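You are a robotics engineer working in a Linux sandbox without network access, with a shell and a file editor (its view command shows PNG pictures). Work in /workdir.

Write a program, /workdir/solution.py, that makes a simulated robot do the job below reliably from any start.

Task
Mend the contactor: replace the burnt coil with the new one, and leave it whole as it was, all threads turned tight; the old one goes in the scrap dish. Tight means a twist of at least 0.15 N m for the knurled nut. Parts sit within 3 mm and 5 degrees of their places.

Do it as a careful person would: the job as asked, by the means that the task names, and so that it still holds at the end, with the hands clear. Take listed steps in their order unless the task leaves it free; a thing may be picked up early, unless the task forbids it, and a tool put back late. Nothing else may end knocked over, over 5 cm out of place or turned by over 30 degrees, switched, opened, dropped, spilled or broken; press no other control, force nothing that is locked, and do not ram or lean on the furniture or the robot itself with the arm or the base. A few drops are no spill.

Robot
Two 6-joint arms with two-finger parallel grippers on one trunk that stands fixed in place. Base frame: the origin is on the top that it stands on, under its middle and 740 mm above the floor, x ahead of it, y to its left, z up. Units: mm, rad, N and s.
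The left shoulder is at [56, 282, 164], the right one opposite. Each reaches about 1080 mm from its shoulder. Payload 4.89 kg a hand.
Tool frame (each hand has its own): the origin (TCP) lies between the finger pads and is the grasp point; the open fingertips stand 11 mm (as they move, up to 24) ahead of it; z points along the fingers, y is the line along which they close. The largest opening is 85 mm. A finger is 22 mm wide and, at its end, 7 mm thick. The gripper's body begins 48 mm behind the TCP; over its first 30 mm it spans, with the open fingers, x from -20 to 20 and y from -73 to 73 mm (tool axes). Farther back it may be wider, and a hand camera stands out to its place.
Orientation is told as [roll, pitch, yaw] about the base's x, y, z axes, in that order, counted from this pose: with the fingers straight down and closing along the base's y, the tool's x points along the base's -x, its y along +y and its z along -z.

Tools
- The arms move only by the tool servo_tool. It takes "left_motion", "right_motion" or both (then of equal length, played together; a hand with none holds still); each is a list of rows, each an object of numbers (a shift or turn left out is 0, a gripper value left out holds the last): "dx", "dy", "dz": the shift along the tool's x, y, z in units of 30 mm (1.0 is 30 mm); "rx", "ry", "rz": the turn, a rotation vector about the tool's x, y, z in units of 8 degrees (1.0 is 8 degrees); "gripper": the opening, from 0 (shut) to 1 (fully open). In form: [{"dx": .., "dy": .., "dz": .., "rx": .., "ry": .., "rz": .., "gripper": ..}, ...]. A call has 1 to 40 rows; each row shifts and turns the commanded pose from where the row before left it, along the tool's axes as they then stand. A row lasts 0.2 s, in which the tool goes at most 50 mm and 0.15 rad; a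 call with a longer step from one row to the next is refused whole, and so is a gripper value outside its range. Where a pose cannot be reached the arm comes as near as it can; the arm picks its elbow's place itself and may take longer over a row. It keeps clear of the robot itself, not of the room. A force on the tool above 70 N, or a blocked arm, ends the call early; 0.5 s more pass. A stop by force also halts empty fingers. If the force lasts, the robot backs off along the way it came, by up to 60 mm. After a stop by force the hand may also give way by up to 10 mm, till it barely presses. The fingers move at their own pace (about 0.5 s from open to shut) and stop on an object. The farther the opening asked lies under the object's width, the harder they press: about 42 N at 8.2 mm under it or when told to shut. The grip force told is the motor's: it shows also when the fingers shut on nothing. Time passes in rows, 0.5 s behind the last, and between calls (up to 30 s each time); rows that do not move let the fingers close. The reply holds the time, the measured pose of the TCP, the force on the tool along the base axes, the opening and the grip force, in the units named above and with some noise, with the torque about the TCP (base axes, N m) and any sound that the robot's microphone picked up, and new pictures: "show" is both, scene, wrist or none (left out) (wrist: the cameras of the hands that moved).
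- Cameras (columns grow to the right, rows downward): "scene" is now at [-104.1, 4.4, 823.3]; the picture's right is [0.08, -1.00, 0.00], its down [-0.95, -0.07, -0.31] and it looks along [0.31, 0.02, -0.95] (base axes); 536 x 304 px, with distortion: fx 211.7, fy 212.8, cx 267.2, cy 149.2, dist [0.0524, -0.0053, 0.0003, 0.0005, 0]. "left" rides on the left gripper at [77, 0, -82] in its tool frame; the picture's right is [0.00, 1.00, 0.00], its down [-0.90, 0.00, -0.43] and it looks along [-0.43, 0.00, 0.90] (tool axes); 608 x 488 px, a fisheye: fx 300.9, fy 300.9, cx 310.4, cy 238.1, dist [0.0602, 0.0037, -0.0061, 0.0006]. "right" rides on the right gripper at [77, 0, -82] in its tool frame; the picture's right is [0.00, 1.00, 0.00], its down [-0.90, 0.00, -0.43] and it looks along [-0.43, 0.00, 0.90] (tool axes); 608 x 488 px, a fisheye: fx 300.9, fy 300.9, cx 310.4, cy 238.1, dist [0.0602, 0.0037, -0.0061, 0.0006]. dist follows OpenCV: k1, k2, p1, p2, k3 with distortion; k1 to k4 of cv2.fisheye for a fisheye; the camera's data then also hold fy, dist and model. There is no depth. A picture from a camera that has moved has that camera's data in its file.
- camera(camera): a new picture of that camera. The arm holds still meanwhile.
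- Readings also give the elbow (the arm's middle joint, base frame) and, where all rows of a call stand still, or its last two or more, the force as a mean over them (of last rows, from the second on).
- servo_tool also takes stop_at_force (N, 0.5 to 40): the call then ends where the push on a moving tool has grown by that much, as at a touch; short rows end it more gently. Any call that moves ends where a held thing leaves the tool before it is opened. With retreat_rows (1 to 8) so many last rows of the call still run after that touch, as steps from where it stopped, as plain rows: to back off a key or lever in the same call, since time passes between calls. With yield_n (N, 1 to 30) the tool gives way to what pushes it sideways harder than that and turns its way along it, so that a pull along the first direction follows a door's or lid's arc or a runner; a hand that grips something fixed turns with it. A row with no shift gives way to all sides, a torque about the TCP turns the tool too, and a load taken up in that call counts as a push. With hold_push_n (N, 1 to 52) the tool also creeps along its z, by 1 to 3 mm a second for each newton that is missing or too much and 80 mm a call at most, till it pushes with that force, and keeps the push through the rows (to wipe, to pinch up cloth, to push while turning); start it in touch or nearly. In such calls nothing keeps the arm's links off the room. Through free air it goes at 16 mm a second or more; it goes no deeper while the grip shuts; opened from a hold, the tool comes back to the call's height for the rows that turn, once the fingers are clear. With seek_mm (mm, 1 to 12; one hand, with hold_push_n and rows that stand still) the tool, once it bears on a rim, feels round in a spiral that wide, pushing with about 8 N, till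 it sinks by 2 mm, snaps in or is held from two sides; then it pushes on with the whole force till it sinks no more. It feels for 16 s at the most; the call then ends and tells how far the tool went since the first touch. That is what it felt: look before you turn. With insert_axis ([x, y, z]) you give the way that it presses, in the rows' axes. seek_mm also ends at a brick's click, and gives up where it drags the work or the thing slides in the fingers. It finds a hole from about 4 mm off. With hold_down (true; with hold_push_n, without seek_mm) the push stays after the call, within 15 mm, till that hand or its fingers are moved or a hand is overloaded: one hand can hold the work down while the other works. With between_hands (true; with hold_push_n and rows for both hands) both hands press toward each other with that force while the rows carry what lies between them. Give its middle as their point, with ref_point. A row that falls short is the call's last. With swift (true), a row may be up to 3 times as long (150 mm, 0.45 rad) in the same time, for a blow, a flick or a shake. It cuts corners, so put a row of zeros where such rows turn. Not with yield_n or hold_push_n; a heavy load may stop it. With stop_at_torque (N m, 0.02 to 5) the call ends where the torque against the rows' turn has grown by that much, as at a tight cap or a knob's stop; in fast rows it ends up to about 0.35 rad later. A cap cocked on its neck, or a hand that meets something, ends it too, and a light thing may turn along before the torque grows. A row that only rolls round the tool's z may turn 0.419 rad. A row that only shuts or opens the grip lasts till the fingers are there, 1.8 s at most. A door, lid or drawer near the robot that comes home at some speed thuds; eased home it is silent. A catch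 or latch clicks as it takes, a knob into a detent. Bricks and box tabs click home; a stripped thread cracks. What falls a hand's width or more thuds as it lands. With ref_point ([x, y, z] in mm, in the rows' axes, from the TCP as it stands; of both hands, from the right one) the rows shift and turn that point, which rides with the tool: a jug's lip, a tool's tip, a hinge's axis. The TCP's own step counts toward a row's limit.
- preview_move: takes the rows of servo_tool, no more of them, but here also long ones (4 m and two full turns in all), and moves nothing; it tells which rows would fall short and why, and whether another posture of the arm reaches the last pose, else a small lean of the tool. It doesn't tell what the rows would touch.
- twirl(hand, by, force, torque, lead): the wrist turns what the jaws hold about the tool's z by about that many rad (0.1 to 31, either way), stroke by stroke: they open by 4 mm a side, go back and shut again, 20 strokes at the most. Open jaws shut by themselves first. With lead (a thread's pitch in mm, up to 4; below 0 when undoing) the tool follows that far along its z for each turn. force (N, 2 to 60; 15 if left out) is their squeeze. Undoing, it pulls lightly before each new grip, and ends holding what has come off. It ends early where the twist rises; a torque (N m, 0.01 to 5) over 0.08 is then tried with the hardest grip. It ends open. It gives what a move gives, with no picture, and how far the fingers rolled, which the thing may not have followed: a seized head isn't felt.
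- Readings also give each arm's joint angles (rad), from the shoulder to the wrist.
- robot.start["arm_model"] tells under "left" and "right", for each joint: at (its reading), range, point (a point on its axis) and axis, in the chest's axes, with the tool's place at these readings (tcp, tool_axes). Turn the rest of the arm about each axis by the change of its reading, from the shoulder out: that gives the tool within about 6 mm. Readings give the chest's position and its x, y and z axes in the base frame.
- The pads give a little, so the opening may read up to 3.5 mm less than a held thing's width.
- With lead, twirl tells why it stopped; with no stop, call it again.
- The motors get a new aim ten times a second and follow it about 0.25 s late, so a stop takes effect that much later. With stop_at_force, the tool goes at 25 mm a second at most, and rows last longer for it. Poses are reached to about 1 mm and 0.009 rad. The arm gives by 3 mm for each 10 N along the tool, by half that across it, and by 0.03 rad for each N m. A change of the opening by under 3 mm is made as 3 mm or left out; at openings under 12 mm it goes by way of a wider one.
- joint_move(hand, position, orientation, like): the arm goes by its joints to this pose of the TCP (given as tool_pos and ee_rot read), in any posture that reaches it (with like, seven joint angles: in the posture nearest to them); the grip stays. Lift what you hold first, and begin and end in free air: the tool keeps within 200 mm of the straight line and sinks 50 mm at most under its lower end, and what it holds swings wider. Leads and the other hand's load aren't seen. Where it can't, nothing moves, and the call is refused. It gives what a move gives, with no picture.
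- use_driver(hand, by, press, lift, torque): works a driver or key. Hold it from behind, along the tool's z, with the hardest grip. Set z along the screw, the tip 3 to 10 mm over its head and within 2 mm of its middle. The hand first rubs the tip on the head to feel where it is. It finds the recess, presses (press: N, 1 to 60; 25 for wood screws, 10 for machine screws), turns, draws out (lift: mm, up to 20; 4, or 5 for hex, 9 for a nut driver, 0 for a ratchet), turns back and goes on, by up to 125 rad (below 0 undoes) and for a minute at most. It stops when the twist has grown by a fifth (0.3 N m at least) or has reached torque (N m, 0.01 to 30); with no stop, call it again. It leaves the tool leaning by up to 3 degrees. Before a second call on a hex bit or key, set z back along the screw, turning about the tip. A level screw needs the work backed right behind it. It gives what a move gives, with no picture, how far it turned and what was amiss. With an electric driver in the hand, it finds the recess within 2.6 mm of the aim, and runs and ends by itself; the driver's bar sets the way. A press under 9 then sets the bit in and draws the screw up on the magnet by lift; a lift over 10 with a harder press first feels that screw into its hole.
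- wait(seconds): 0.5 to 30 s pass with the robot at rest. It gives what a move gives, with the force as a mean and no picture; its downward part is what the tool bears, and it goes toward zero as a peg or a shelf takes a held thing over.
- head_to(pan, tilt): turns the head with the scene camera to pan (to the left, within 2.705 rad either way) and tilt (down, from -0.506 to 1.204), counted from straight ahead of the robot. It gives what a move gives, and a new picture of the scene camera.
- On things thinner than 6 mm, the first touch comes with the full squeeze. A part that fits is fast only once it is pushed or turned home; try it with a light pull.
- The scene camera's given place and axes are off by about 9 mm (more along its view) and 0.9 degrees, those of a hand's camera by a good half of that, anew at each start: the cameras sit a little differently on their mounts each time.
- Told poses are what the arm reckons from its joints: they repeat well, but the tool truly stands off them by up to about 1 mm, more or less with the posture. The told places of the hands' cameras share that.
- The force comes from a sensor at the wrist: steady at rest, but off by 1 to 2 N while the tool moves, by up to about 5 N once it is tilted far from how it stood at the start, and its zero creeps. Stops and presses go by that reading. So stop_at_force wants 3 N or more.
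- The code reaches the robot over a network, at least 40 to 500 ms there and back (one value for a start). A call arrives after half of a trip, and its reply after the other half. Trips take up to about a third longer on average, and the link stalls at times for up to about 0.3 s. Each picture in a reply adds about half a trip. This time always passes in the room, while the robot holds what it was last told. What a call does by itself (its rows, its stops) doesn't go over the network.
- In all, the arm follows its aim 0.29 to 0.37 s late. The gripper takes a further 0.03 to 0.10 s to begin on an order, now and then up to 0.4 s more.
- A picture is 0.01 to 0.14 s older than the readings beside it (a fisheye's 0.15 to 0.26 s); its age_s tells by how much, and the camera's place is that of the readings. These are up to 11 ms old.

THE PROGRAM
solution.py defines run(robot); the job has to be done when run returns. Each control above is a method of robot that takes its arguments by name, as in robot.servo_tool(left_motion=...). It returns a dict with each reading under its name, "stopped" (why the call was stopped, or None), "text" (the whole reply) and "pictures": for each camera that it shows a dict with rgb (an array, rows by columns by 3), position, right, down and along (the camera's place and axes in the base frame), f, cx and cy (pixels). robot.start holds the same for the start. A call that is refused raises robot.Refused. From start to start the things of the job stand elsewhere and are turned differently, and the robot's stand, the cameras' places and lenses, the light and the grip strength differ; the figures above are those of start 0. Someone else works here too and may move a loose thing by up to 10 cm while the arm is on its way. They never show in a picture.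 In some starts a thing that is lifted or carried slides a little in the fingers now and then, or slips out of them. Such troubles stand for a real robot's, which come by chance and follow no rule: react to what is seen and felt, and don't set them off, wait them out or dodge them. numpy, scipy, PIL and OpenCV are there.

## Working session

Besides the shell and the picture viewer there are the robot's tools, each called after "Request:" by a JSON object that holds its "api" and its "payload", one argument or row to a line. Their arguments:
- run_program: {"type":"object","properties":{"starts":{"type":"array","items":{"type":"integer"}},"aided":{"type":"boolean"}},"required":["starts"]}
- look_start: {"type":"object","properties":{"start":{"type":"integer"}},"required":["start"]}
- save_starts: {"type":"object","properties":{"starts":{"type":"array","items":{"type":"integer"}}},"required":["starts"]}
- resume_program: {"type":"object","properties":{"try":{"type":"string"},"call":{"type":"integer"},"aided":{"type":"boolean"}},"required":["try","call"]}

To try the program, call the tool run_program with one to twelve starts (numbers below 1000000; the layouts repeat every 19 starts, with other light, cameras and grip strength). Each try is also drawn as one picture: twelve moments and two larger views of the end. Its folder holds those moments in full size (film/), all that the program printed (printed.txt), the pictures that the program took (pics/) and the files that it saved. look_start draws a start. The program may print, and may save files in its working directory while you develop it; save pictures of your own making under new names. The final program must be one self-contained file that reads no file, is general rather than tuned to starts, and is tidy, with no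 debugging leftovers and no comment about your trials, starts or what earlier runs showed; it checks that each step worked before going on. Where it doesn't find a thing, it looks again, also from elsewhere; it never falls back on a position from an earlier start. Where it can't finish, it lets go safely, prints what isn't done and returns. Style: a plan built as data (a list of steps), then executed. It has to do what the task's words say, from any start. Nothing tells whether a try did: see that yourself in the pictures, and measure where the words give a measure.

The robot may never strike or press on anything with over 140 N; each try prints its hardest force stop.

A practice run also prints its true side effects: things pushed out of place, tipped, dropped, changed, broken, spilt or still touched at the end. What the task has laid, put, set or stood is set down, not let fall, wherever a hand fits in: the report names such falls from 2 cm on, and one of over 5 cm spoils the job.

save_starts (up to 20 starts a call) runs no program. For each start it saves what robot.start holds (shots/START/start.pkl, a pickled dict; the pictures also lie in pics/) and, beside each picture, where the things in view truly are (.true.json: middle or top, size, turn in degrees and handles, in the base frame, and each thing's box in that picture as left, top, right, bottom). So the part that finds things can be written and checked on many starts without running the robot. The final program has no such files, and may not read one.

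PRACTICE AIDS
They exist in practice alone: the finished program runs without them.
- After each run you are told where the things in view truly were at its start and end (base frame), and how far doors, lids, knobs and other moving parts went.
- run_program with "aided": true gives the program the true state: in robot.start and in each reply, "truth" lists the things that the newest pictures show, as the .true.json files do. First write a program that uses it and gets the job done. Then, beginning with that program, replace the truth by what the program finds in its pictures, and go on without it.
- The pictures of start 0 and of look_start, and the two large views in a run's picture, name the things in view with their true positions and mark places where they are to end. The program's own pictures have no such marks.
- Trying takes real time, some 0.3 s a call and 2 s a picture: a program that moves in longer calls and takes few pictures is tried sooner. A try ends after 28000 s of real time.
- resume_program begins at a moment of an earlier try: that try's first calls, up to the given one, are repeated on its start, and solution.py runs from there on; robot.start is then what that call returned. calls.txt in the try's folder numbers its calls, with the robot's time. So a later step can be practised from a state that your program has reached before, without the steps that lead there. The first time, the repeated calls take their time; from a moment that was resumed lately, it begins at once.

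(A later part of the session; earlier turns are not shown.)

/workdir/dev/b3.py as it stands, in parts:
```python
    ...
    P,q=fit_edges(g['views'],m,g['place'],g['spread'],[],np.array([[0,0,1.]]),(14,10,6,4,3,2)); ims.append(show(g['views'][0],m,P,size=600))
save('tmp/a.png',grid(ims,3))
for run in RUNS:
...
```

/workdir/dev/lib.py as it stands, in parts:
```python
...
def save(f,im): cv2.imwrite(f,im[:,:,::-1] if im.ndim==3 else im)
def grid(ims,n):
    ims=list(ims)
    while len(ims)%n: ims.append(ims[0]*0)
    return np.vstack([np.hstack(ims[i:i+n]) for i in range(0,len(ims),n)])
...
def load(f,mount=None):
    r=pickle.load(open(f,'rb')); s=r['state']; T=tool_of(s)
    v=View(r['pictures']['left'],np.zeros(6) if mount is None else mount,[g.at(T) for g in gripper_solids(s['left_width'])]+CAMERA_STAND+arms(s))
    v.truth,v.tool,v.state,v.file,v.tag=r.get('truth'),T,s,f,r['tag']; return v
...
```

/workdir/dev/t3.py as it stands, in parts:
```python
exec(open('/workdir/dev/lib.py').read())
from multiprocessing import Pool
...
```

```bash
cd /workdir; cat src/10_motion.py
```

```text
"""Mend the contactor: take it apart, swap the burnt coil for the new one and build it up again.

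Units are mm, rad and N. A pose of the tool is [x, y, z, yaw, pitch] in the base frame. A part's
frame has its origin in the middle of its foot and its y axis along the line on which it is gripped.
"""
from dataclasses import dataclass, field
from itertools import product

import cv2
import numpy as np
from scipy import ndimage
from scipy.optimize import least_squares
from scipy.spatial.transform import Rotation

PI = np.pi
UP = np.array([0.0, 0.0, 1.0])
TOOL_DOWN = np.diag([-1.0, 1.0, -1.0])
CAMERA_AT = np.array([77.0, 0.0, -82.0])
FULL_OPEN = 85.0
WRIST_TURN = 2.95


class Failure(Exception):
    """A step cannot be finished."""


class Lost(Exception):
    """The part has left the fingers."""


# ---------------------------------------------------------------- geometry

def turn(yaw):
    c, s = np.cos(yaw), np.sin(yaw)
    return np.array([[c, -s, 0], [s, c, 0], [0, 0, 1.0]])


def wrap(angle, period=2 * PI):
    return (angle + period / 2) % period - period / 2


def tool_axes(poses):
    poses = np.asarray(poses, float)
    return Rotation.from_euler('ZY', poses[..., 3:5]).as_matrix() @ TOOL_DOWN


def frame(position, axes=np.eye(3)):
    out = np.eye(4)
    out[:3, :3], out[:3, 3] = axes, position
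    return out


def tool_frame(pose):
    return frame(pose[:3], tool_axes(pose))


def carry(place, points):
    return np.asarray(points, float) @ place[:3, :3].T + place[:3, 3]


def yaw_of(place):
    return np.arctan2(place[1, 0], place[0, 0])


def tilt_of(place):
    return np.arccos(np.clip(place[2, 2], -1, 1))


def raised(pose, by):
    return np.asarray(pose, float) + [0, 0, by, 0, 0]


def between(start, end, shift, swing):
    """Poses from start (left out) to end, at most shift and swing apart."""
    step = np.asarray(end, float) - start
    count = int(np.ceil(max(np.linalg.norm(step[:3]) / shift, np.hypot(*step[3:]) / swing, 1)))
    return start + step * np.arange(1, count + 1)[:, None] / count


def grid_points(xs, ys, zs):
    return np.array(list(product(xs, ys, zs)), float)


def block(place, low, high):
    """Distance function of a box."""
    middle, half = (np.add(low, high)) / 2, np.subtract(high, low) / 2

    def distance(points):
        out = np.abs((points - place[:3, 3]) @ place[:3, :3] - middle) - half
        return np.linalg.norm(np.maximum(out, 0), axis=-1) + np.minimum(out.max(-1), 0)
    return distance


def rod(start, end, radius):
    """Distance function of a rod with round ends; start and end may be given for each pose."""
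    start = np.asarray(start, float)[..., None, :]
    along = np.asarray(end, float)[..., None, :] - start

    def distance(points):
        share = np.clip(((points - start) * along).sum(-1) / (along ** 2).sum(-1), 0, 1)
        return np.linalg.norm(points - start - share[..., None] * along, axis=-1) - radius
    return distance


def drum(xy, radius, top):
    """Distance function of an upright cylinder on the table."""
    def distance(points):
        return np.maximum(np.linalg.norm(points[..., :2] - xy, axis=-1) - radius, points[..., 2] - top)
    return distance


CAMERA_STAND = [drum([0, 0], 51, 62), drum([0, 0], 33, 90),
                block(np.eye(4), [-105, -25, 84], [67, 25, 106]),
                rod([-8, 0, 105], [-165, 0, 800], 23)]


# ---------------------------------------------------------------- the arm

def fingertip(width):
    """How far the fingertips stand ahead of the TCP."""
    return 24 - 13 * (width / FULL_OPEN) ** 2.6


def gripper_points(width):
    """Points on the skin of the gripper and its camera, in the tool frame."""
    tip, pad = fingertip(width), width / 2
    knuckle, root = np.array([pad + 31, tip - 46]), np.array([64 + width / 10, -84])
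    side = [(11, pad, tip), (11, pad + 7, tip), (11, pad + 13, tip - 7), (11, pad + 13, tip - 20),
            (11, pad + 13, tip - 35), (18, pad + 15, tip - 42), (20, 20, -48), (20, 40, -75)]
    side += [(18, *(knuckle + share * (root - knuckle))) for share in (0, 0.33, 0.67, 1)]
    points = [(sx * x, sy * y, z) for x, y, z in side for sx in (-1, 0, 1) for sy in (-1, 1)]
    points += [(38 * np.cos(a), 38 * np.sin(a), z) for a in np.arange(12) * PI / 6
               for z in (-92, -120, -150, -190)]
    return np.vstack([points, grid_points([-56], [-20, 0, 20], [-78, -122]),
                      grid_points([58, 78, 96], [-17, 17], [-74, -112])])


class Hand:
    """One arm with its gripper: keeps track of the commanded pose and moves in straight lines."""

    def __init__(self, robot, side):
        self.robot, self.side = robot, side
        self.inward = -1 if side == 'left' else 1
        model = robot.start['arm_model'][side]
        joints = np.array(model['point'])
        self.height = robot.start['chest position'][2]
        self.base = joints[0, :2]
        self.hand_length = np.linalg.norm(joints[5] - model['tcp']) ** 2 - 100 ** 2
        self.hand_length = np.sqrt(self.hand_length)
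        self.offset = abs((joints[5] - joints[0]) @ model['axis'][1])
        self.mount = np.zeros(6)
        self.part = self.hold = None
        self.reply = robot.start
        self.aim = self.pose

    def reading(self, name):
        return np.array(self.reply[f'{self.side}_{name}'], float)

    @property
    def width(self):
        return float(self.reading('width'))

    @property
    def place(self):
        axes = Rotation.from_euler('xyz', self.reading('ee_rot')).as_matrix() @ TOOL_DOWN
        return frame(self.reading('tool_pos'), axes)

    @property
    def pose(self):
        angles, (_, pitch, yaw) = self.reading('joint angles'), self.reading('ee_rot')
        wound = self.inward * (angles[0] - angles[6])
        return np.r_[self.reading('tool_pos'), wound + wrap(yaw - wound), pitch]

    def posture(self, poses):
        """The arm at these poses: its joints' places, its heading, and its slack to the limits."""
        poses = np.atleast_2d(poses)
        along = tool_axes(poses)[:, :, 2]
        wrist = poses[:, :3] - self.hand_length * along
        out = wrist[:, :2] - self.base
        radius = np.maximum(np.hypot(*out.T), self.offset + 1)
        heading = np.arctan2(out[:, 1], out[:, 0]) - self.inward * np.arcsin(self.offset / radius)
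        ahead = np.c_[np.cos(heading), np.sin(heading), 0 * heading]
        across = self.inward * np.cross(UP, ahead)
        link = self.inward * np.cross(along, across)
        bend = wrist - 100 * link / np.linalg.norm(link, axis=1, keepdims=True)
        hub = np.r_[self.base, self.height]
        reach = np.c_[((bend - hub) * ahead).sum(1), bend[:, 2] - self.height]
        span = np.hypot(*reach.T)
        lift = np.arctan2(reach[:, 1], reach[:, 0]) + np.arccos(
            np.clip((425 ** 2 + span ** 2 - 392 ** 2) / (2 * 425 * span), -1, 1))
        elbow = hub + 425 * (np.cos(lift)[:, None] * ahead + np.sin(lift)[:, None] * UP)
        slack = np.minimum.reduce([span - 122, 790 - span, (2.9 - lift) * 200,
                                   (WRIST_TURN - np.abs(poses[:, 3] - heading)) * 1000 + 25])
        return dict(hub=hub, across=across, elbow=elbow, bend=bend, wrist=wrist,
                    heading=heading, slack=slack)

    def upper_arm(self, arm):
        """Distance functions of the base, the shoulder and the upper arm."""
        hub, across = arm['hub'], arm['across']
        return [drum(self.base, 76, 100), rod(hub + 0 * across, hub + 150 * across, 62),
                rod(hub + 138 * across, arm['elbow'] + 138 * across, 52)]

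    def forearm_points(self, arm):
        """Middles of balls of 45 mm radius that fill the forearm and the wrist."""
        bend, wrist, across = arm['bend'], arm['wrist'], arm['across']
        end = bend - self.offset * across
        balls = [end + share * (arm['elbow'] - end) for share in (0, 0.2, 0.4, 0.6)]
        balls += [end - 15 * across, bend - 65 * across, bend, (bend + wrist) / 2, wrist, wrist + 25 * UP]
        return np.stack(balls, 1)

    def body(self):
        """Distance functions of the whole arm as it stands."""
        arm = self.posture(self.aim)
        return self.upper_arm(arm) + [rod(arm['elbow'], arm['bend'] - self.offset * arm['across'], 55),
                                      rod(arm['bend'], arm['wrist'], 90), rod(arm['wrist'], self.aim[:3], 95)]

    def clearance(self, poses, width, obstacles, load=()):
        """For each pose, the least gap between the arm (with a load) and anything else."""
        poses = np.atleast_2d(poses)
        arm = self.posture(poses)
        skin = np.vstack([gripper_points(width), np.reshape(load, (-1, 3))])
        skin = poses[:, None, :3] + skin @ tool_axes(poses).transpose(0, 2, 1)
        balls = self.forearm_points(arm)
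        gaps = [arm['slack']] + [shape(skin).min(1) for shape in self.upper_arm(arm)]
        for shape in obstacles:
            gaps += [shape(skin).min(1), shape(balls).min(1) - 45]
        return np.min(gaps, 0)

    def wound(self, pose):
        """The same pose with its yaw brought into the wrist's range."""
        pose = np.array(pose, float)
        heading = self.posture(pose)['heading'][0]
        pose[3] = heading + wrap(pose[3] - heading)
        return pose

    def rows_to(self, pose, step=45.0):
        """Rows that lead straight from the commanded pose to this one, which they make the commanded one."""
        rolls = np.allclose(np.delete(pose - self.aim, 3), 0) and abs(pose[4]) < 1e-9
        rows = []
        for goal in between(self.aim, pose, step, 0.41 if rolls else 0.14):
            axes = tool_axes(self.aim)
            shift = axes.T @ (goal - self.aim)[:3] / 30
            swing = Rotation.from_matrix(axes.T @ tool_axes(goal)).as_rotvec() / np.radians(8)
            rows.append({key: float(value) for key, value in zip(('dx', 'dy', 'dz', 'rx', 'ry', 'rz'),
                                                                 np.r_[shift, swing]) if abs(value) > 1e-9})
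            self.aim = goal
        return rows

    def play(self, rows, **options):
        """Runs the rows; returns why they were stopped, or None."""
        for first in range(0, len(rows), 40):
            self.reply = self.robot.servo_tool(**{f'{self.side}_motion': rows[first:first + 40]}, **options)
            if self.reply['stopped']:
                self.aim = np.r_[self.pose[:4], self.aim[4] if abs(self.pose[4] - self.aim[4]) < 0.02
                                 else self.pose[4]]
                if 'left the tool' in self.reply['stopped']:
                    raise Lost(self.reply['stopped'])
                return self.reply['stopped']
        return None

    def follow(self, poses, step=45.0, width=None):
        """Moves through free air along these poses and checks that the tool has arrived."""
        rows = [row for pose in poses for row in self.rows_to(np.asarray(pose, float), step)]
        if width is not None:
            rows[0]['gripper'] = width / FULL_OPEN
        goal = self.aim
        stopped = self.play(rows + [{}, {}])
        miss = self.pose - goal
        if stopped or np.linalg.norm(miss[:3]) > 5 or abs(miss[3]) > 0.06:
            log('text', self.reply['text'])
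            self.reset()
            raise Failure(f'the arm did not get to {np.round(goal, 1)} ({stopped})')

    def reset(self):
        """Makes the commanded pose known again after a call that changed it by itself."""
        self.aim = self.pose
        self.aim[4] *= abs(self.aim[4]) > 0.05
        try:
            self.reply = self.robot.joint_move(hand=self.side, position=self.aim[:3].tolist(),
                                               orientation=[0, float(self.aim[4]), float(wrap(self.aim[3]))],
                                               like=self.reading('joint angles').tolist())
        except self.robot.Refused:
            pass

    def settle(self, pose):
        """Comes to a pose exactly, in short steps from above that each take out the last one's error."""
        for height in (4.0, 2.0, 0.0):
            goal = raised(pose, height)
            self.follow([goal], step=20)
            self.aim = self.aim + (height < 4) * (self.pose - goal) * [1, 1, 1, 0, 0] * (0.6 if height else 0.3)

    def feel_to(self, pose, force=4.0, step=4.0):
        """Moves straight toward a pose and stops at a touch; tells whether there was one."""
        start, goal = self.aim, np.asarray(pose, float)
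        if not self.play(self.rows_to(goal, step), stop_at_force=force):
            return False
        line = goal - start
        self.aim = start + line * np.clip((self.pose - start)[:3] @ line[:3] / (line[:3] @ line[:3]), 0, 1)
        return True

    def grip(self, width):
        self.play([{'gripper': width / FULL_OPEN}])
        return self.width
```

```bash
cd /workdir; cat src/30_job_aided.py; cat dev/show.py
```

```text
# ---------------------------------------------------------------- the job

@dataclass
class Kind:
    size: tuple
    grip: float
    symmetry: float
    seat: float
    entry: float

NUT = Kind((24, 24, 18), 26.5, 0, 86, 100)
COVER = Kind((80, 56, 62), 47, 2 * PI, 24, 100)
ARMATURE = Kind((49, 40, 36), 33, PI, 38, 46)
COIL = Kind((35, 38, 28), 33, PI, 16, 42)
STUDS = [(-31, 19), (31, -19)]
THREAD_PITCH = 0.8
THREAD_TURN = 39.5


@dataclass
class Part:
    name: str
    kind: Kind
    place: np.ndarray = None
    home: tuple = (0, 0)
    built_in: bool = True

    def shape(self):
        x, y, z = self.kind.size
        return block(self.place, [-x / 2, -y / 2, 0], [x / 2, y / 2, z])

    def points(self):
        x, y, z = self.kind.size
        return grid_points([-x / 2, 0, x / 2], [-y / 2, 0, y / 2], [0, z / 2, z])


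class Job:
    def __init__(self, robot):
        self.robot = robot
        self.hand, self.idle = Hand(robot, 'left'), Hand(robot, 'right')
        self.contactor = self.dish = self.leaflet = None
        self.parts = {p.name: p for p in [
            Part('near nut', NUT, home=STUDS[0]), Part('far nut', NUT, home=STUDS[1]), Part('cover', COVER),
            Part('armature', ARMATURE), Part('burnt coil', COIL), Part('new coil', COIL, built_in=False)]}
        self.n = 0

    def obstacles(self, without=()):
        shapes = CAMERA_STAND + self.idle.body()
        if self.leaflet is not None:
            for side in (-1, 1):
                lean = frame([side * 96, 0, 0], Rotation.from_euler('y', -side * 0.348).as_matrix())
                shapes.append(block(self.leaflet @ lean, [-4, -212, 0], [4, 212, 284]))
        if self.contactor is not None:
            shapes.append(block(self.contactor, [-60, -55, 0], [60, 55, 6]))
            if 'contactor' not in without:
                shapes.append(block(self.contactor, [-43, -31, 0], [43, 31, 104]))
        if self.dish is not None and 'dish' not in without:
            shapes.append(block(self.dish, [-65, -55, 0], [65, 55, 28]))
        return shapes + [p.shape() for p in self.parts.values() if p.place is not None and not p.built_in
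                         and p is not self.hand.part and p.name not in without]

    def load(self):
        hand = self.hand
        return carry(hand.hold, hand.part.points()) if hand.part else ()

    def travel(self, goal, width=None):
        """Goes up, across and down to a pose, by the lowest way that is clear."""
        hand = self.hand
        start, goal = hand.aim, np.asarray(goal, float)
        obstacles, opening = self.obstacles(), max(hand.width, width or 0)
        hubs = [None] + ([] if self.contactor is None else [self.contactor[:2, 3]])
        ways = []
        for rise, hub, share in product((0, 25, 50, 80, 120, 170, 240), hubs, (None, 0, 1)):
            height = max(start[2], goal[2]) + rise
            first, last = np.r_[start[:2], height, start[3:]], np.r_[goal[:2], height, goal[3:]]
            way = [first]
            if hub is not None:
                way += [np.r_[hub, height, (end[3:] if share is not None else (first + last)[3:] / 2)]
                        for end in ([first, last] if share == 0 else [first])]
            elif share is not None:
                way.append(np.r_[(first, last)[share][:3], (last, first)[share][3:]])
            way.append(last)
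            poses = np.vstack([first] + [between(a, b, 12, 0.12) for a, b in zip(way, way[1:])])
            gap = hand.clearance(poses, opening, obstacles, self.load()).min()
            ends = np.vstack([between(first, start, 15, 1), between(last, goal, 15, 1)])
            gap = min(gap, hand.clearance(ends, opening, self.obstacles(['contactor', 'dish', *self.parts])).min() + 10)
            ways.append((gap, way))
            if gap >= 12:
                break
        gap, way = max(ways, key=lambda entry: entry[0])
        if gap < 2:
            raise Failure(f'there is no clear way to {np.round(goal, 1)}')
        stops = [pose for before, pose in zip([start] + way, way + [goal]) if not np.allclose(before, pose)]
        hand.follow(stops or [goal], width=width)

    # ---- seeing (aided)
    def look(self, tag):
        r = self.robot.camera(camera=self.hand.side)
        self.truth = r['truth']
        self.n += 1
        r['state'] = {k: v for k, v in self.hand.reply.items() if k not in ('pictures', 'truth')}
        r['tag'] = tag
        pickle.dump(r, open(f'v{self.n:03d}_{tag.replace(" ", "_")}.pkl', 'wb'))

    def true(self, name, near=None):
        name = {'near nut': 'knurled nut', 'far nut': 'knurled nut', 'cover': 'contactor cover'}.get(name, name)
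        ts = [t for t in self.truth if t['name'] == name]
        if not ts:
            return None
        t = min(ts, key=lambda t: np.linalg.norm(np.array(t['centre']) - near[:3, 3]) if near is not None else 0)
        self.tilt = t['tilt']
        if t['tilt'] > 3: log('TILTED', t['name'], t['centre'], t['tilt'])
        return frame([*t['centre'][:2], t['centre'][2] - t['size'][2] / 2], turn(np.radians(t['yaw'] + 90 * ('coil' in name or name in('armature','contactor cover','contactor leaflet')))))

    def survey(self):
        hand, idle = self.hand, self.idle
        for h in (idle, hand):
            h.follow([np.r_[h.aim[:2], 390, 0, 0]])
        idle.follow([[idle.base[0] + 350, idle.base[1] - idle.inward * 330, 390, 0, 0]])
        idle.aim = idle.pose
        found = {t['name']: t for t in self.robot.start['truth']}
        for i, pose in enumerate([[260, 150, 350, 0, 0.2], [260, -40, 350, 0, 0.2]]):
            hand.follow([pose]); self.look(f'survey{i}')
            found.update({t['name']: t for t in self.truth})
            if i == 0: hand.reset()
        self.truth = list(found.values())
        self.contactor = self.true('cover'); self.contactor[2, 3] = 0
        self.leaflet, self.dish = self.true('contactor leaflet'), self.true('scrap dish')
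        self.parts['new coil'].place = self.true('new coil')
        for part in self.parts.values():
            if part.built_in:
                part.place = self.seat(part)
        c = self.contactor[:3, 3]
        for i, (dx, dy, z, yaw, pitch) in enumerate([(0, -35, 150, 0, 0), (0, 35, 150, 0, 0), (0, 0, 135, 1.3, 0), (10, 0, 190, 0, 0.35), (0, 0, 135, -1.3, 0), (0, 0, 135, -2.6, 0), (0, 0, 130, 0, 0)]):
            self.travel(np.r_[c[:2] + [dx, dy], z, yaw, pitch]); self.look(f'cal{i}')

    def seat(self, part):
        return self.contactor @ frame([*part.home, part.kind.seat])

    def find(self, part, tag='find'):
        self.look(f'{tag} {part.name}')
        place = self.true(part.name, part.place)
        if place is None:
            raise Failure('not seen ' + part.name)
        moved = np.linalg.norm(place[:3, 3] - part.place[:3, 3])
        if moved > 3: log('MOVED', part.name, np.round(part.place[:3, 3]), round(np.degrees(yaw_of(part.place))), '->', place[:3, 3], round(np.degrees(yaw_of(place))), 'tcp', np.round(self.hand.pose[:3]))
        part.place = place
        return moved

    def check_hold(self, tag):
        hand = self.hand
        self.look(f'{tag} {hand.part.name}')
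        place = self.true(hand.part.name, hand.place @ hand.hold)
        if hand.part.kind is NUT: place[:3, :3] = (hand.place @ hand.hold)[:3, :3]
        else:
            want = yaw_of(hand.place @ hand.hold)
            place[:3, :3] = turn(want + wrap(yaw_of(place) - want, PI))
        hold = np.linalg.inv(hand.place) @ place
        log('hold', tag, hand.part.name, np.round(hold[:3, 3], 1), self.tilt, hand.width, hand.reading('finger_force'), hand.reading('wrist_force'))
        if np.linalg.norm(hold[:3, 3] - hand.hold[:3, 3]) > 1.8:
            log('SLID', tag, hand.part.name, np.round(hand.hold[:3, 3], 1), '->', np.round(hold[:3, 3], 1), hand.width)
        if hand.width < min(hand.part.kind.size[:2]) - 4: raise Lost('width')
        hand.hold = hold

    # ---- handling
    def grasps(self, part):
        """Ways to take a part, as (pose, opening, straight), the best first."""
        hand, kind, yaw = self.hand, part.kind, yaw_of(part.place)
        found = []
        obstacles = self.obstacles([part.name] + ['contactor'] * part.built_in)
        quarters = np.arange(12) / 3 if kind is NUT else range(4)
        for quarter, pitch, spare in product(quarters, (0, 0.3, -0.3, 0.55, -0.55), (16, 9)):
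            straight = (kind is NUT or quarter % 2 == 0) and pitch == 0
            opening = kind.size[1 if kind is NUT or quarter % 2 == 0 else 0] + spare
            if opening > FULL_OPEN or part.built_in and not straight:
                continue
            pose = np.r_[part.place[:3, 3], (0 if kind is NUT else yaw) + quarter * PI / 2, pitch]
            pose[:3] += kind.size[2] / 2 * UP - (kind.grip - kind.size[2] / 2) * tool_axes(pose)[:, 2] + 8 * abs(pitch) * UP
            pose = hand.wound(pose)
            above = pose - np.r_[45 * tool_axes(pose)[:, 2], 0, 0]
            gap = hand.clearance(between(above, pose, 15, 1), opening, obstacles).min()
            gap = min(gap, hand.clearance(above, opening, obstacles)[0])
            score = min(gap, 14) + 8 * straight - 3 * abs(pitch) + 0.2 * spare - 0.8 * abs(pose[3])
            if gap > 2:
                found.append((score, pose, opening, straight))
        return [entry[1:] for entry in sorted(found, key=lambda entry: -entry[0])]

    def take(self, part):
        hand = self.hand
        for _ in range(6):
            grasps = self.grasps(part)
            if not grasps:
                raise Failure(f'the fingers do not fit round the {part.name}')
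            pose, opening, straight = grasps[0]
            along = np.r_[tool_axes(pose)[:, 2], 0, 0]
            back = part.kind.size[2] - part.kind.grip + fingertip(opening) + 18
            self.travel(pose - back * along, width=opening)
            if self.find(part) > 2.5:
                continue
            hand.settle(pose - (back - 10) * along)
            if hand.feel_to(pose, step=8):
                log('TOUCH on the way down', hand.pose)
                hand.follow([pose - back * along])
                self.find(part)
                continue
            hand.grip(0)
            if abs(hand.width - (opening - 12.5)) > 6:
                log('BAD WIDTH', hand.width)
                hand.grip(opening); hand.follow([pose - back * along]); self.find(part)
                continue
            hand.part, hand.hold = part, np.linalg.inv(hand.place) @ part.place
            self.check_hold('gripped')
            return straight
        raise Failure(f'could not take the {part.name}')

    def lift(self, by):
        hand = self.hand
        if hand.feel_to(raised(hand.aim, by), force=15, step=10):
            log('LIFT stuck', hand.reply['stopped'][:80])
        hand.part.built_in = False
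        self.check_hold('lifted')

    def pose_for(self, place):
        """The pose of the tool that brings the held part to a place."""
        hand = self.hand
        yaw = hand.aim[3] + yaw_of(place) - yaw_of(tool_frame(hand.aim) @ hand.hold)
        pose = hand.wound(np.r_[place[:3, 3], yaw, hand.aim[4]])
        pose[:3] -= tool_axes(pose) @ hand.hold[:3, 3]
        return hand.wound(pose)

    def free_place(self, part):
        hand, obstacles = self.hand, self.obstacles()
        middle = self.contactor[:2, 3]
        best = []
        reserved = getattr(self, 'reserved', {})
        self.reserved = reserved
        if part.kind is NUT and not reserved:
            keep = hand.hold
            cover = self.parts['cover']; hand.hold = np.linalg.inv(tool_frame(np.r_[0, 0, cover.kind.grip, 0, 0]))
            reserved['cover'] = self.free_place(cover); hand.hold = keep
        if part.kind is NUT: obstacles = obstacles + [block(reserved['cover'], [-40, -50, 0], [40, 50, 62])]
        for dx, dy in product(range(-200, 161, 20), range(-260, 301, 20)):
            place = frame([*(middle + [dx, dy]), 0], turn(0 if part.kind is not NUT else yaw_of(tool_frame(np.r_[0,0,0,0,0]) @ hand.hold)))
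            if place[0, 3] < 100: continue
            points = carry(place, part.points())
            room = min(shape(points).min() for shape in obstacles)
            if room < 18: continue
            pose = self.pose_for(place)
            gap = hand.clearance([pose, raised(pose, 60)], part.kind.size[1] + 16, obstacles).min()
            if gap > 6:
                best.append((min(gap, 35) + min(room, 55) - 0.12 * np.hypot(dx, dy), place))
        if not best:
            raise Failure('no free place')
        return max(best, key=lambda e: e[0])[1]

    def set_down(self, place, above=14):
        hand = self.hand
        part = hand.part
        self.travel(raised(self.pose_for(place), above))
        self.check_hold('carried')
        pose = self.pose_for(place)
        pose[:2] = hand.aim[:2]; pose[3] = hand.aim[3]
        hand.follow([raised(pose, 6)])
        touched = hand.feel_to(raised(pose, -5), force=3.5, step=2)
        log('set', part.name, touched, np.round(hand.pose[2] - pose[2], 1))
        self.release()
        self.find(part, 'parked')

    def release(self, rise=None):
        hand = self.hand
        part = hand.part
        part.place = hand.place @ hand.hold
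        hand.grip(hand.width + 12)
        hand.part = None
        along = np.r_[tool_axes(hand.aim)[:, 2], 0, 0]
        hand.follow([hand.aim - (rise or part.kind.size[2] - part.kind.grip + 45) * along], step=20)

    def stroke_range(self, pose):
        hand = self.hand
        heading = hand.posture(pose)['heading'][0]
        yaws = heading + np.linspace(-WRIST_TURN, WRIST_TURN, 60)
        poses = np.tile(pose, (60, 1)); poses[:, 3] = yaws
        runs, count = ndimage.label(hand.clearance(poses, 36, self.obstacles(['contactor'])) > 15)
        if not count:
            raise Failure('no room to turn')
        yaws = yaws[runs == 1 + np.argmax(np.bincount(runs)[1:])]
        return yaws[0], yaws[-1]

    def spin(self, total, low, high):
        """Turns a nut by strokes, counterclockwise (undoing) if total is above 0; ends gripping it."""
        hand = self.hand
        count = int(np.ceil(abs(total) / (high - low)))
        stroke = total / count
        begin = (low + high - stroke) / 2
        rise = THREAD_PITCH * stroke / (2 * PI)
        for index in range(count):
            rows = [{'gripper': 34 / FULL_OPEN}] + hand.rows_to(np.r_[hand.aim[:3], begin, 0]) + [{}, {'gripper': 0.0}]
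            rows += hand.rows_to(raised(hand.aim, rise)) + hand.rows_to(np.r_[hand.aim[:3], begin + stroke, 0]) + [{}]
            stopped = hand.play(rows)
            log('stroke', round(stroke, 2), np.round(hand.pose, 2), hand.reading('wrist_force'), hand.reading('torque'), hand.width, hand.reading('finger_force'), stopped)

    def unscrew(self, part):
        hand = self.hand
        pose = np.r_[part.place[:3, 3] + NUT.grip * UP, 0, 0]
        low, high = self.stroke_range(pose)
        pose[3] = low
        self.travel(raised(pose, 28), width=38)
        self.find(part)
        hand.settle(raised(pose, 16))
        hand.feel_to(pose, step=8)
        self.spin(THREAD_TURN + 1.5, low, high)
        for _ in range(4):
            pose = hand.aim
            if not hand.feel_to(raised(pose, 5), force=4, step=1.5):
                break
            log('still on', hand.pose)
            hand.follow([pose]); self.spin(3, low, high)
        else:
            raise Failure('nut stuck')
        hand.part, hand.hold = part, np.linalg.inv(tool_frame(pose)) @ frame(part.place[:3, 3] + 5 * UP, turn(0))
        self.check_hold('gripped')
        self.lift(22)
        self.set_down(self.free_place(part))

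    def take_out(self, part):
        self.take(part)
        self.lift(108 - part.kind.seat)

    def remove(self, part):
        self.take_out(part)
        self.set_down(self.free_place(part))

    def scrap(self, part):
        self.take_out(part)
        self.look('dish')
        hand = self.hand
        def options():
            obstacles = self.obstacles(['dish'])
            for yaw in np.arange(8) * PI / 4:
                place = frame(self.dish[:3, 3] + 4 * UP, turn(yaw))
                pose = self.pose_for(place)
                yield min(hand.clearance([pose, raised(pose, 50)], 52, obstacles).min(), 25) - abs(pose[3] - hand.aim[3]), place
        for _ in range(3):
            place = max(options(), key=lambda e: e[0])[1]
            self.travel(raised(self.pose_for(place), 45)); self.look('dish')
            dish = self.true('scrap dish'); moved = np.linalg.norm(dish[:3, 3] - self.dish[:3, 3]); self.dish = dish
            if moved < 5: break
            log('MOVED dish', moved)
        keep, self.dish = self.dish, None
        self.set_down(place)
        self.dish = keep

    def fit(self, part):
        hand, kind = self.hand, part.kind
        while not self.take(part):
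            log('relocate'); self.lift(15); self.set_down(self.free_place(part)); self.travel(np.r_[hand.aim[:4], 0])
        self.lift(15)
        seat = self.seat(part)
        def goal():
            period = kind.symmetry or 0.01
            yaw = yaw_of(tool_frame(np.r_[0, 0, 0, 0, 0]) @ hand.hold)
            return self.pose_for(seat @ frame([0, 0, 0], turn(yaw + wrap(yaw_of(seat) - yaw, period) - yaw_of(seat))))
        self.travel(raised(goal(), 112 - kind.seat))
        self.check_hold('over')
        hand.settle(raised(goal(), kind.entry + 4 - kind.seat))
        self.check_hold('entry')
        hand.settle(raised(goal(), kind.entry + 2 - kind.seat))
        pose = goal()
        touched = hand.feel_to(np.r_[hand.aim[:2], pose[2] - 4, hand.aim[3:]], force=4 if kind is NUT else 6, step=2.5 if kind is NUT else 4)
        log('fit', part.name, touched, np.round(hand.pose - pose, 2), hand.reading('wrist_force'))
        self.check_hold('in')
        part.built_in = True
        if kind is not NUT:
            self.release(rise=125 - hand.aim[2])
            self.find(part, 'seated')

    def screw_on(self, part):
        hand = self.hand
        self.fit(part)
        hand.part = None
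        low, high = self.stroke_range(hand.aim)
        hand.grip(34)
        hand.follow([np.r_[hand.aim[:2], NUT.seat + 5 + NUT.grip, hand.aim[3:]]])
        self.spin(-(THREAD_TURN - 7), low, high)
        hand.grip(34)
        hand.follow([np.r_[hand.aim[:3], min(high, (low + high) / 2 + 1.6), 0]])
        self.look('spun')
        log('spun', self.true(part.name, self.seat(part))[:3, 3])
        for _ in range(4):
            hand.reply = self.robot.twirl(hand=hand.side, by=12.0, force=15, torque=0.25, lead=THREAD_PITCH)
            log('twirl', hand.reply['stopped'], hand.reply['fingers rolled'], hand.reply['strokes'], np.round(hand.pose, 2))
            if hand.reply['stopped']: break
        hand.reset()
        hand.follow([raised(hand.aim, 30)])
        part.place = self.seat(part)
        self.find(part, 'tight')


PLAN = [('unscrew', 'near nut'), ('unscrew', 'far nut'), ('remove', 'cover'), ('remove', 'armature'),
        ('scrap', 'burnt coil'), ('fit', 'new coil'), ('fit', 'armature'), ('fit', 'cover'),
        ('screw_on', 'near nut'), ('screw_on', 'far nut')]

import pickle, traceback
LOG = open('log.txt', 'w')
def log(*a):
    print(JOB.hand.reply['time_s'], *a, file=LOG, flush=True)
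    if str(a[0])[:3].isupper(): print(JOB.hand.reply['time_s'], *a)

def run(robot):
    global JOB
    JOB = job = Job(robot)
    try:
        job.survey()
        for action, name in PLAN:
            log('step', action, name)
            for attempt in range(3):
                try:
                    getattr(job, action)(job.parts[name]); break
                except Lost as e:
                    hand = job.hand
                    log('LOST', name, action, str(e)[:20], np.round(hand.pose))
                    hand.part = None; hand.aim = hand.pose; hand.reset(); robot.wait(seconds=1); job.look('lost')
                    hand.follow([np.r_[hand.aim[:2], 250, hand.aim[3:]]], width=85); job.look('lost2')
                    log('LIES', [(t['centre'], t['tilt']) for t in job.truth if name.split()[-1] in t['name']])
                    return
        job.hand.follow([raised(job.hand.aim, 80)])
        print('DONE')
    except Failure as e:
        log('FAIL', e); log('why', traceback.format_exc())

def show(job):
    hand, idle, robot = job.hand, job.idle, job.robot
    back = hand.aim.copy()
    hand.follow([np.r_[back[:2], 400, back[3:]], [330, 70, 430, 1.57, 0], [330, 70, 430, 1.57, 1.0]])
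    if not hasattr(job, 'there'):
        idle.follow([[330, -250, 420, 1.57, 0], [330, -120, 420, 1.57, -1.1]]); job.there = 1
    for i, (x, y, z, yaw, pitch) in enumerate([(330, 0, 425, 1.57, -1.1), (370, 0, 425, 1.9, -1.1), (290, 0, 425, 1.25, -1.1), (330, -10, 470, 1.57, -0.7)]):
        idle.follow([[x, y, z, yaw, pitch]])
        r = robot.camera(camera='right'); r['state'] = {k: v for k, v in idle.reply.items() if k not in ('pictures', 'truth')}; r['hold'] = hand.hold
        pickle.dump(r, open(f's_{hand.part.name.replace(" ", "_")}_{i}.pkl', 'wb'))
    idle.follow([[330, -200, 450, 1.57, -0.7], [330, -400, 450, 1.57, -0.7]])
    hand.follow([[330, 70, 430, 1.57, 0], np.r_[back[:2], 400, back[3:]], back])
    idle.aim = idle.aim

_lift = Job.lift
def lift(self, by):
    _lift(self, by)
    if self.hand.part.name != 'far nut':
        if self.hand.part.name == 'new coil': self.hand.follow([raised(self.hand.aim, 120)])
        show(self)
        if self.hand.part.name == 'new coil': raise Failure('end')
Job.lift = lift
```

```bash
cd /workdir; ls runs; ls runs/014_start7 | head -100; cat runs/014_start7/log.txt | cut -c1-200 | head -130
```

```text
002_start1
003_start12
004_start12
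005_start12
006_start12
007_start12
008_start12
009_start12
010_start7
011_start7
011_start8
011_start9
012_start12
013_start0
013_start1
013_start2
013_start3
013_start4
013_start5
014_start0
014_start10
014_start11
014_start13
014_start14
014_start15
014_start18
014_start2
014_start6
014_start7
014_start8
014_start9
015_start14
calls.txt
film
film.png
log.txt
pics
printed.txt
solution.py
v001_survey0.pkl
v002_survey1.pkl
v003_cal0.pkl
v004_cal1.pkl
v005_cal2.pkl
v006_cal3.pkl
v007_cal4.pkl
v008_cal5.pkl
v009_cal6.pkl
v010_find_near_nut.pkl
v011_gripped_near_nut.pkl
v012_lifted_near_nut.pkl
v013_carried_near_nut.pkl
v014_parked_near_nut.pkl
v015_find_far_nut.pkl
v016_gripped_far_nut.pkl
v017_lifted_far_nut.pkl
v018_carried_far_nut.pkl
v019_parked_far_nut.pkl
v020_find_cover.pkl
v021_gripped_cover.pkl
v022_lifted_cover.pkl
v023_carried_cover.pkl
v024_parked_cover.pkl
v025_find_armature.pkl
v026_gripped_armature.pkl
v027_lifted_armature.pkl
v028_carried_armature.pkl
v029_parked_armature.pkl
v030_find_burnt_coil.pkl
v031_gripped_burnt_coil.pkl
v032_lifted_burnt_coil.pkl
v033_dish.pkl
v034_dish.pkl
v035_carried_burnt_coil.pkl
v036_parked_burnt_coil.pkl
v037_find_new_coil.pkl
v038_gripped_new_coil.pkl
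v039_lifted_new_coil.pkl
v040_carried_new_coil.pkl
v041_parked_new_coil.pkl
v042_find_new_coil.pkl
v043_gripped_new_coil.pkl
v044_lifted_new_coil.pkl
v045_over_new_coil.pkl
v046_entry_new_coil.pkl
v047_in_new_coil.pkl
v048_seated_new_coil.pkl
v049_find_armature.pkl
v050_gripped_armature.pkl
v051_lifted_armature.pkl
v052_over_armature.pkl
v053_entry_armature.pkl
v054_in_armature.pkl
v055_seated_armature.pkl
v056_find_cover.pkl
v057_gripped_cover.pkl
v058_lifted_cover.pkl
v059_over_cover.pkl
v060_entry_cover.pkl
v061_in_cover.pkl
v062_seated_cover.pkl
v063_find_near_nut.pkl
v064_gripped_near_nut.pkl
v065_lifted_near_nut.pkl
v066_over_near_nut.pkl
v067_entry_near_nut.pkl
v068_in_near_nut.pkl
v069_spun.pkl
v070_tight_near_nut.pkl
v071_find_far_nut.pkl
v072_gripped_far_nut.pkl
v073_lifted_far_nut.pkl
v074_over_far_nut.pkl
v075_entry_far_nut.pkl
v076_in_far_nut.pkl
v077_spun.pkl
v078_tight_far_nut.pkl
31.6 step unscrew near nut
49.2 stroke 5.86 [178.8   58.5  113.2    2.04   0.  ] [-1.8 -2.7  0.7] [ 0.01 -0.06  0.03] 23.5 41.9 None
57.8 stroke 5.86 [178.9   58.6  114.     2.04   0.  ] [-0.7 -3.7  0.5] [0.05 0.09 0.02] 22.8 41.6 None
66.3 stroke 5.86 [178.8   58.9  114.7    2.04   0.  ] [-0.1  0.2  0.2] [-0.04 -0.01 -0.01] 23.5 41.8 None
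74.7 stroke 5.86 [179.1   58.4  115.5    2.04   0.  ] [-1.4 -3.5  0.2] [ 0.08 -0.05 -0.02] 23.2 42.3 None
83.1 stroke 5.86 [179.    58.2  116.2    2.04   0.  ] [-0.6 -2.8 -0.1] [-0.16  0.15  0.  ] 23.2 42.2 None
91.5 stroke 5.86 [178.7   58.6  117.     2.04   0.  ] [-2.  -2.4  0.9] [ 0.01  0.02 -0.01] 23.5 42.2 None
100.6 stroke 5.86 [178.7   58.8  117.5    2.03  -0.  ] [ 0.3 -0.3 -0.1] [ 0.03  0.04 -0.01] 23.2 41.9 None
102.1 hold gripped near nut [-0.1 -0.4 26.5] 0 23.2 41.3 [ 0.  -0.4  0. ]
103.7 hold lifted near nut [ 0.3 -0.3 26. ] 0 23.2 41.8 [ 0.3 -0.4 -0.1]
109.2 hold carried near nut [-0.2  0.  26.7] 0 23.2 42.1 [ 0.7 -0.4  0.9]
112.4 set near nut True -0.4
114.9 step unscrew far nut
132.7 stroke 5.86 [240.7  20.8 113.7   2.1   0. ] [0.4 0.2 0.8] [-0.04  0.06  0.03] 23.5 41.4 None
141.6 stroke 5.86 [240.6  21.  114.1   2.1  -0. ] [-0.4 -0.2  0.3] [ 0.   -0.02  0.02] 23.2 41.2 None
150.0 stroke 5.86 [240.8  20.6 115.5   2.1   0. ] [-1.9 -2.2  2.5] [ 0.01  0.12 -0.01] 23.2 41.1 None
158.8 stroke 5.86 [240.8   20.7  115.4    2.09  -0.  ] [0.  0.1 0.1] [-0.01  0.   -0.03] 23.5 41.7 None
167.3 stroke 5.86 [240.4  20.8 116.6   2.1   0. ] [0.2 0.4 0.7] [-0.06  0.02  0.02] 22.5 41.9 None
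175.8 stroke 5.86 [240.2  21.1 117.    2.1   0. ] [-0.5 -0.5  0.3] [0.04 0.01 0.01] 24.0 42.1 None
184.2 stroke 5.86 [240.8  21.1 117.2   2.1  -0. ] [0.3 0.  0.1] [-0.02  0.05  0.  ] 22.0 41.5 None
185.7 hold gripped far nut [ 0.2 -0.4 26. ] 0 22.0 41.8 [-0.3 -0.3 -0.2]
187.3 hold lifted far nut [ 0.3 -0.3 26.5] 0 22.0 41.6 [ 0.   0.1 -0.6]
192.5 hold carried far nut [-0.9  0.7 26.6] 0 22.0 41.6 [0.2 0.  0.7]
195.8 set far nut True -0.3
198.4 step remove cover
209.0 hold gripped cover [ 0.1  0.  47.1] 0 56.0 41.6 [-0.4  0.6  2.9]
213.1 hold lifted cover [-0.3 -0.3 46.8] 0 56.0 41.9 [ 0.3  0.2 -1.6]
216.3 hold carried cover [ 0.2  0.2 46.7] 0 56.0 42.0 [ 0.5 -0.3 -1. ]
219.3 set cover True 0.5
222.0 step remove armature
231.9 hold gripped armature [ 0.1 -0.1 33.5] 0 39.5 41.1 [1.  0.2 0.6]
235.5 hold lifted armature [ 0.1  0.4 33.7] 0 39.5 41.1 [ 0.  -0.1 -1.3]
238.6 hold carried armature [-0.   0.1 33.1] 0 39.5 41.1 [-0.1 -0.3 -0.7]
241.7 set armature True 0.2
244.4 step scrap burnt coil
254.4 hold gripped burnt coil [-0.3 -0.3 33.5] 0 38.0 41.6 [0.7 0.  1.2]
259.0 hold lifted burnt coil [-0.2 -0.3 33.2] 0 38.0 41.6 [ 0.3 -0.1 -0.9]
264.8 hold carried burnt coil [ 0.4  0.1 33.8] 0 38.0 41.6 [-0.1 -0.1  0.2]
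268.0 set burnt coil True -0.1
270.6 step fit new coil
281.7 hold gripped new coil [-4.9 -0.1 34.8] 0 38.0 41.3 [ 0.6 -0.2  0.7]
281.7 relocate
283.1 hold lifted new coil [-5.2 -0.3 34.5] 0 38.0 41.3 [ 0.  -0.4 -1. ]
289.2 hold carried new coil [-4.3  0.4 34.5] 0 38.0 41.4 [ 0.3  0.5 -0.3]
292.3 set new coil True 0.4
309.1 hold gripped new coil [-0.2  0.  33.8] 0 38.0 41.4 [0.5 0.3 3.4]
310.6 hold lifted new coil [-0.7 -0.3 33.5] 0 38.0 41.7 [ 0.2 -0.2 -0.5]
313.8 hold over new coil [-0.2  0.1 33.8] 0 38.0 41.3 [0.  0.2 0. ]
318.5 hold entry new coil [ 0.2 -0.3 34. ] 0 38.0 41.5 [ 0.5 -0.9  0.1]
325.0 fit new coil True [ 0.2  -0.57 -0.2  -0.   -0.  ] [ 0.  -0.7  1.5]
325.0 hold in new coil [-0.5  0.2 33.8] 0 38.0 41.8 [ 0.  -0.7  1.5]
328.1 step fit armature
337.7 hold gripped armature [-0.  -0.5 33. ] 0 39.5 42.1 [ 0.1 -0.6  1.1]
339.1 hold lifted armature [-0.6  0.  32.5] 0 39.5 41.8 [ 0.3  0.  -0.8]
342.0 hold over armature [-0.2 -0.4 32.7] 0 39.5 41.5 [ 0.  -0.3 -0.3]
346.3 hold entry armature [-0.6 -0.5 32.6] 0 39.5 42.1 [ 0.8 -0.3 -0.4]
351.8 fit armature True [ 0.3  -0.37  0.3  -0.   -0.  ] [ 0.3 -0.2  1.4]
351.8 hold in armature [-0.2 -0.2 32.9] 0 39.5 41.7 [ 0.3 -0.2  1.4]
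354.9 step fit cover
365.4 hold gripped cover [ 0.4 -0.1 47.6] 0 56.0 41.7 [-1.6  0.5  6.5]
366.7 hold lifted cover [ 1.  -0.3 47.7] 0 56.0 41.8 [ 0.5 -0.1 -1.1]
369.6 hold over cover [ 0.7 -0.1 47.6] 0 56.0 41.6 [ 0.1 -0.3 -0.5]
373.4 hold entry cover [ 0.6 -0.4 47. ] 0 56.0 41.6 [ 0.4 -0.1 -0.4]
382.4 fit cover True [ 0.51 -0.49  0.5  -0.   -0.  ] [0.  0.4 2.3]
382.4 hold in cover [ 0.2  0.  47.5] 0 56.0 41.6 [0.  0.4 2.3]
385.2 step screw_on near nut
395.3 hold gripped near nut [ 0.5  0.4 26.7] 0 23.2 41.7 [-0.2 -0.2  1.6]
396.6 hold lifted near nut [ 0.5  0.2 26.2] 0 23.2 41.7 [ 0.4 -0.1  0.6]
399.5 hold over near nut [ 0.5  0.4 27. ] 0 23.2 42.0 [ 0.  -0.6  1.2]
403.4 hold entry near nut [ 0.4  0.5 26.8] 0 23.2 41.8 [ 0.4 -0.2  0.6]
409.4 fit near nut True [ 0.34  0.44  4.6  -0.   -0.  ] [-0.3  0.   1.5]
409.4 hold in near nut [ 0.8  0.  26.4] 0 22.5 41.6 [-0.3  0.   1.5]
417.8 stroke -5.42 [179.9  58.5 116.6  -3.6   0. ] [ 0.6 -0.3  1.1] [-0.03  0.11  0.  ] 23.2 42.3 None
425.9 stroke -5.42 [179.6   58.5  115.8   -3.61   0.  ] [-0.1 -0.7  0.7] [-0.16 -0.11 -0.02] 22.0 41.5 None
434.3 stroke -5.42 [179.3  58.6 115.3  -3.6   0. ] [-0.1 -1.3  1.1] [ 0.04 -0.01 -0.01] 22.0 41.9 None
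442.3 stroke -5.42 [178.9  58.8 114.3  -3.6   0. ] [-3.9 -0.6  1.8] [ 0.11 -0.06  0.05] 22.5 42.0 None
450.8 stroke -5.42 [179.4  58.5 114.5  -3.6   0. ] [-0.7 -0.4  3.9] [0.01 0.04 0.03] 22.8 42.5 None
458.8 stroke -5.42 [179.5  58.6 113.2  -3.6   0. ] [ 0.7 -0.8  0.7] [-0.01  0.12 -0.02] 23.2 41.6 None
463.1 spun [179.  59.  87.]
490.3 twirl the twist at the wrist rose to the torque asked for 5.288 4 [178.6  59.  112.2  -0.8  -0. ]
492.4 step screw_on far nut
502.0 hold gripped far nut [ 0.1  0.2 26. ] 0 22.0 41.4 [ 0.5 -0.2  1. ]
503.4 hold lifted far nut [ 0.   0.1 26.4] 0 22.0 41.5 [ 0.5 -0.4  0.1]
506.4 hold over far nut [-0.6 -0.2 26.5] 0 22.0 41.6 [ 0.4 -0.7  1.1]
510.3 hold entry far nut [-0.3 -0.6 26.1] 0 22.0 42.4 [ 0.1 -0.6  1. ]
516.1 fit far nut True [-0.2  -0.55  5.1  -0.   -0.  ] [ 0.6 -0.6  1.7]
516.1 hold in far nut [-0.4 -0.  26.2] 0 22.0 42.3 [ 0.6 -0.6  1.7]
524.8 stroke -5.42 [240.    21.2  116.8   -3.55  -0.  ] [-3.2 -3.   1.2] [0.04 0.13 0.  ] 23.5 41.7 None
533.2 stroke -5.42 [240.1   20.9  116.    -3.55  -0.  ] [-3.5 -2.7  1.3] [0.1  0.06 0.  ] 23.2 41.9 None
541.7 stroke -5.42 [240.    21.1  115.7   -3.55   0.  ] [-4.1 -3.   1.2] [-0.03  0.09  0.04] 22.5 42.3 None
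550.1 stroke -5.42 [239.8   21.1  114.4   -3.55  -0.  ] [-3.5 -3.6  1.3] [0.18 0.07 0.03] 22.5 41.5 None
559.0 stroke -5.42 [240.1   21.   113.5   -3.55   0.  ] [-3.3 -2.7  1.5] [0.04 0.25 0.02] 22.5 42.3 None
567.4 stroke -5.42 [239.9   21.3  113.1   -3.55   0.  ] [-3.2 -1.9  1.8] [0.06 0.26 0.01] 22.8 42.1 None
572.1 spun [241.  21.  87.]
598.5 twirl the twist at the wrist rose to the torque asked for 5.725 4 [240.8   20.6  112.7   -1.17  -0.  ]
```

View /workdir/start0/pics/000_scene.png

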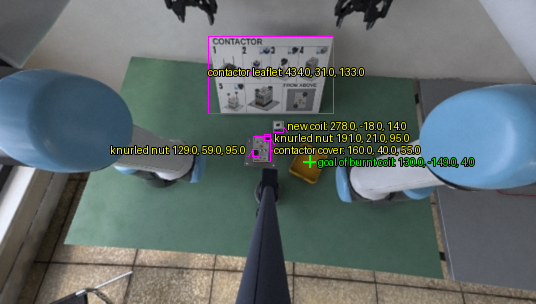

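```bash
cd /workdir; export OMP_NUM_THREADS=1 OPENBLAS_NUM_THREADS=1; cat > tmp/a.py <<'E'
exec(open('/workdir/dev/lib.py').read())
run='runs/014_start7'
ims=[]
for n in [10,11,14,20,21,25,42,43,46,53,60,67]:
    f=glob.glob(run+f'/v{n:03d}_*.pkl')[0]; v=load(f); im=v.rgb.astype(np.uint8).copy(); cv2.putText(im,v.tag,(5,20),0,.7,(255,0,0),2); ims.append(im)
save('tmp/a.png',cv2.resize(grid(ims,4),None,fx=.8,fy=.8,interpolation=cv2.INTER_AREA))
E
python tmp/a.py
```

```text
(no output)
```

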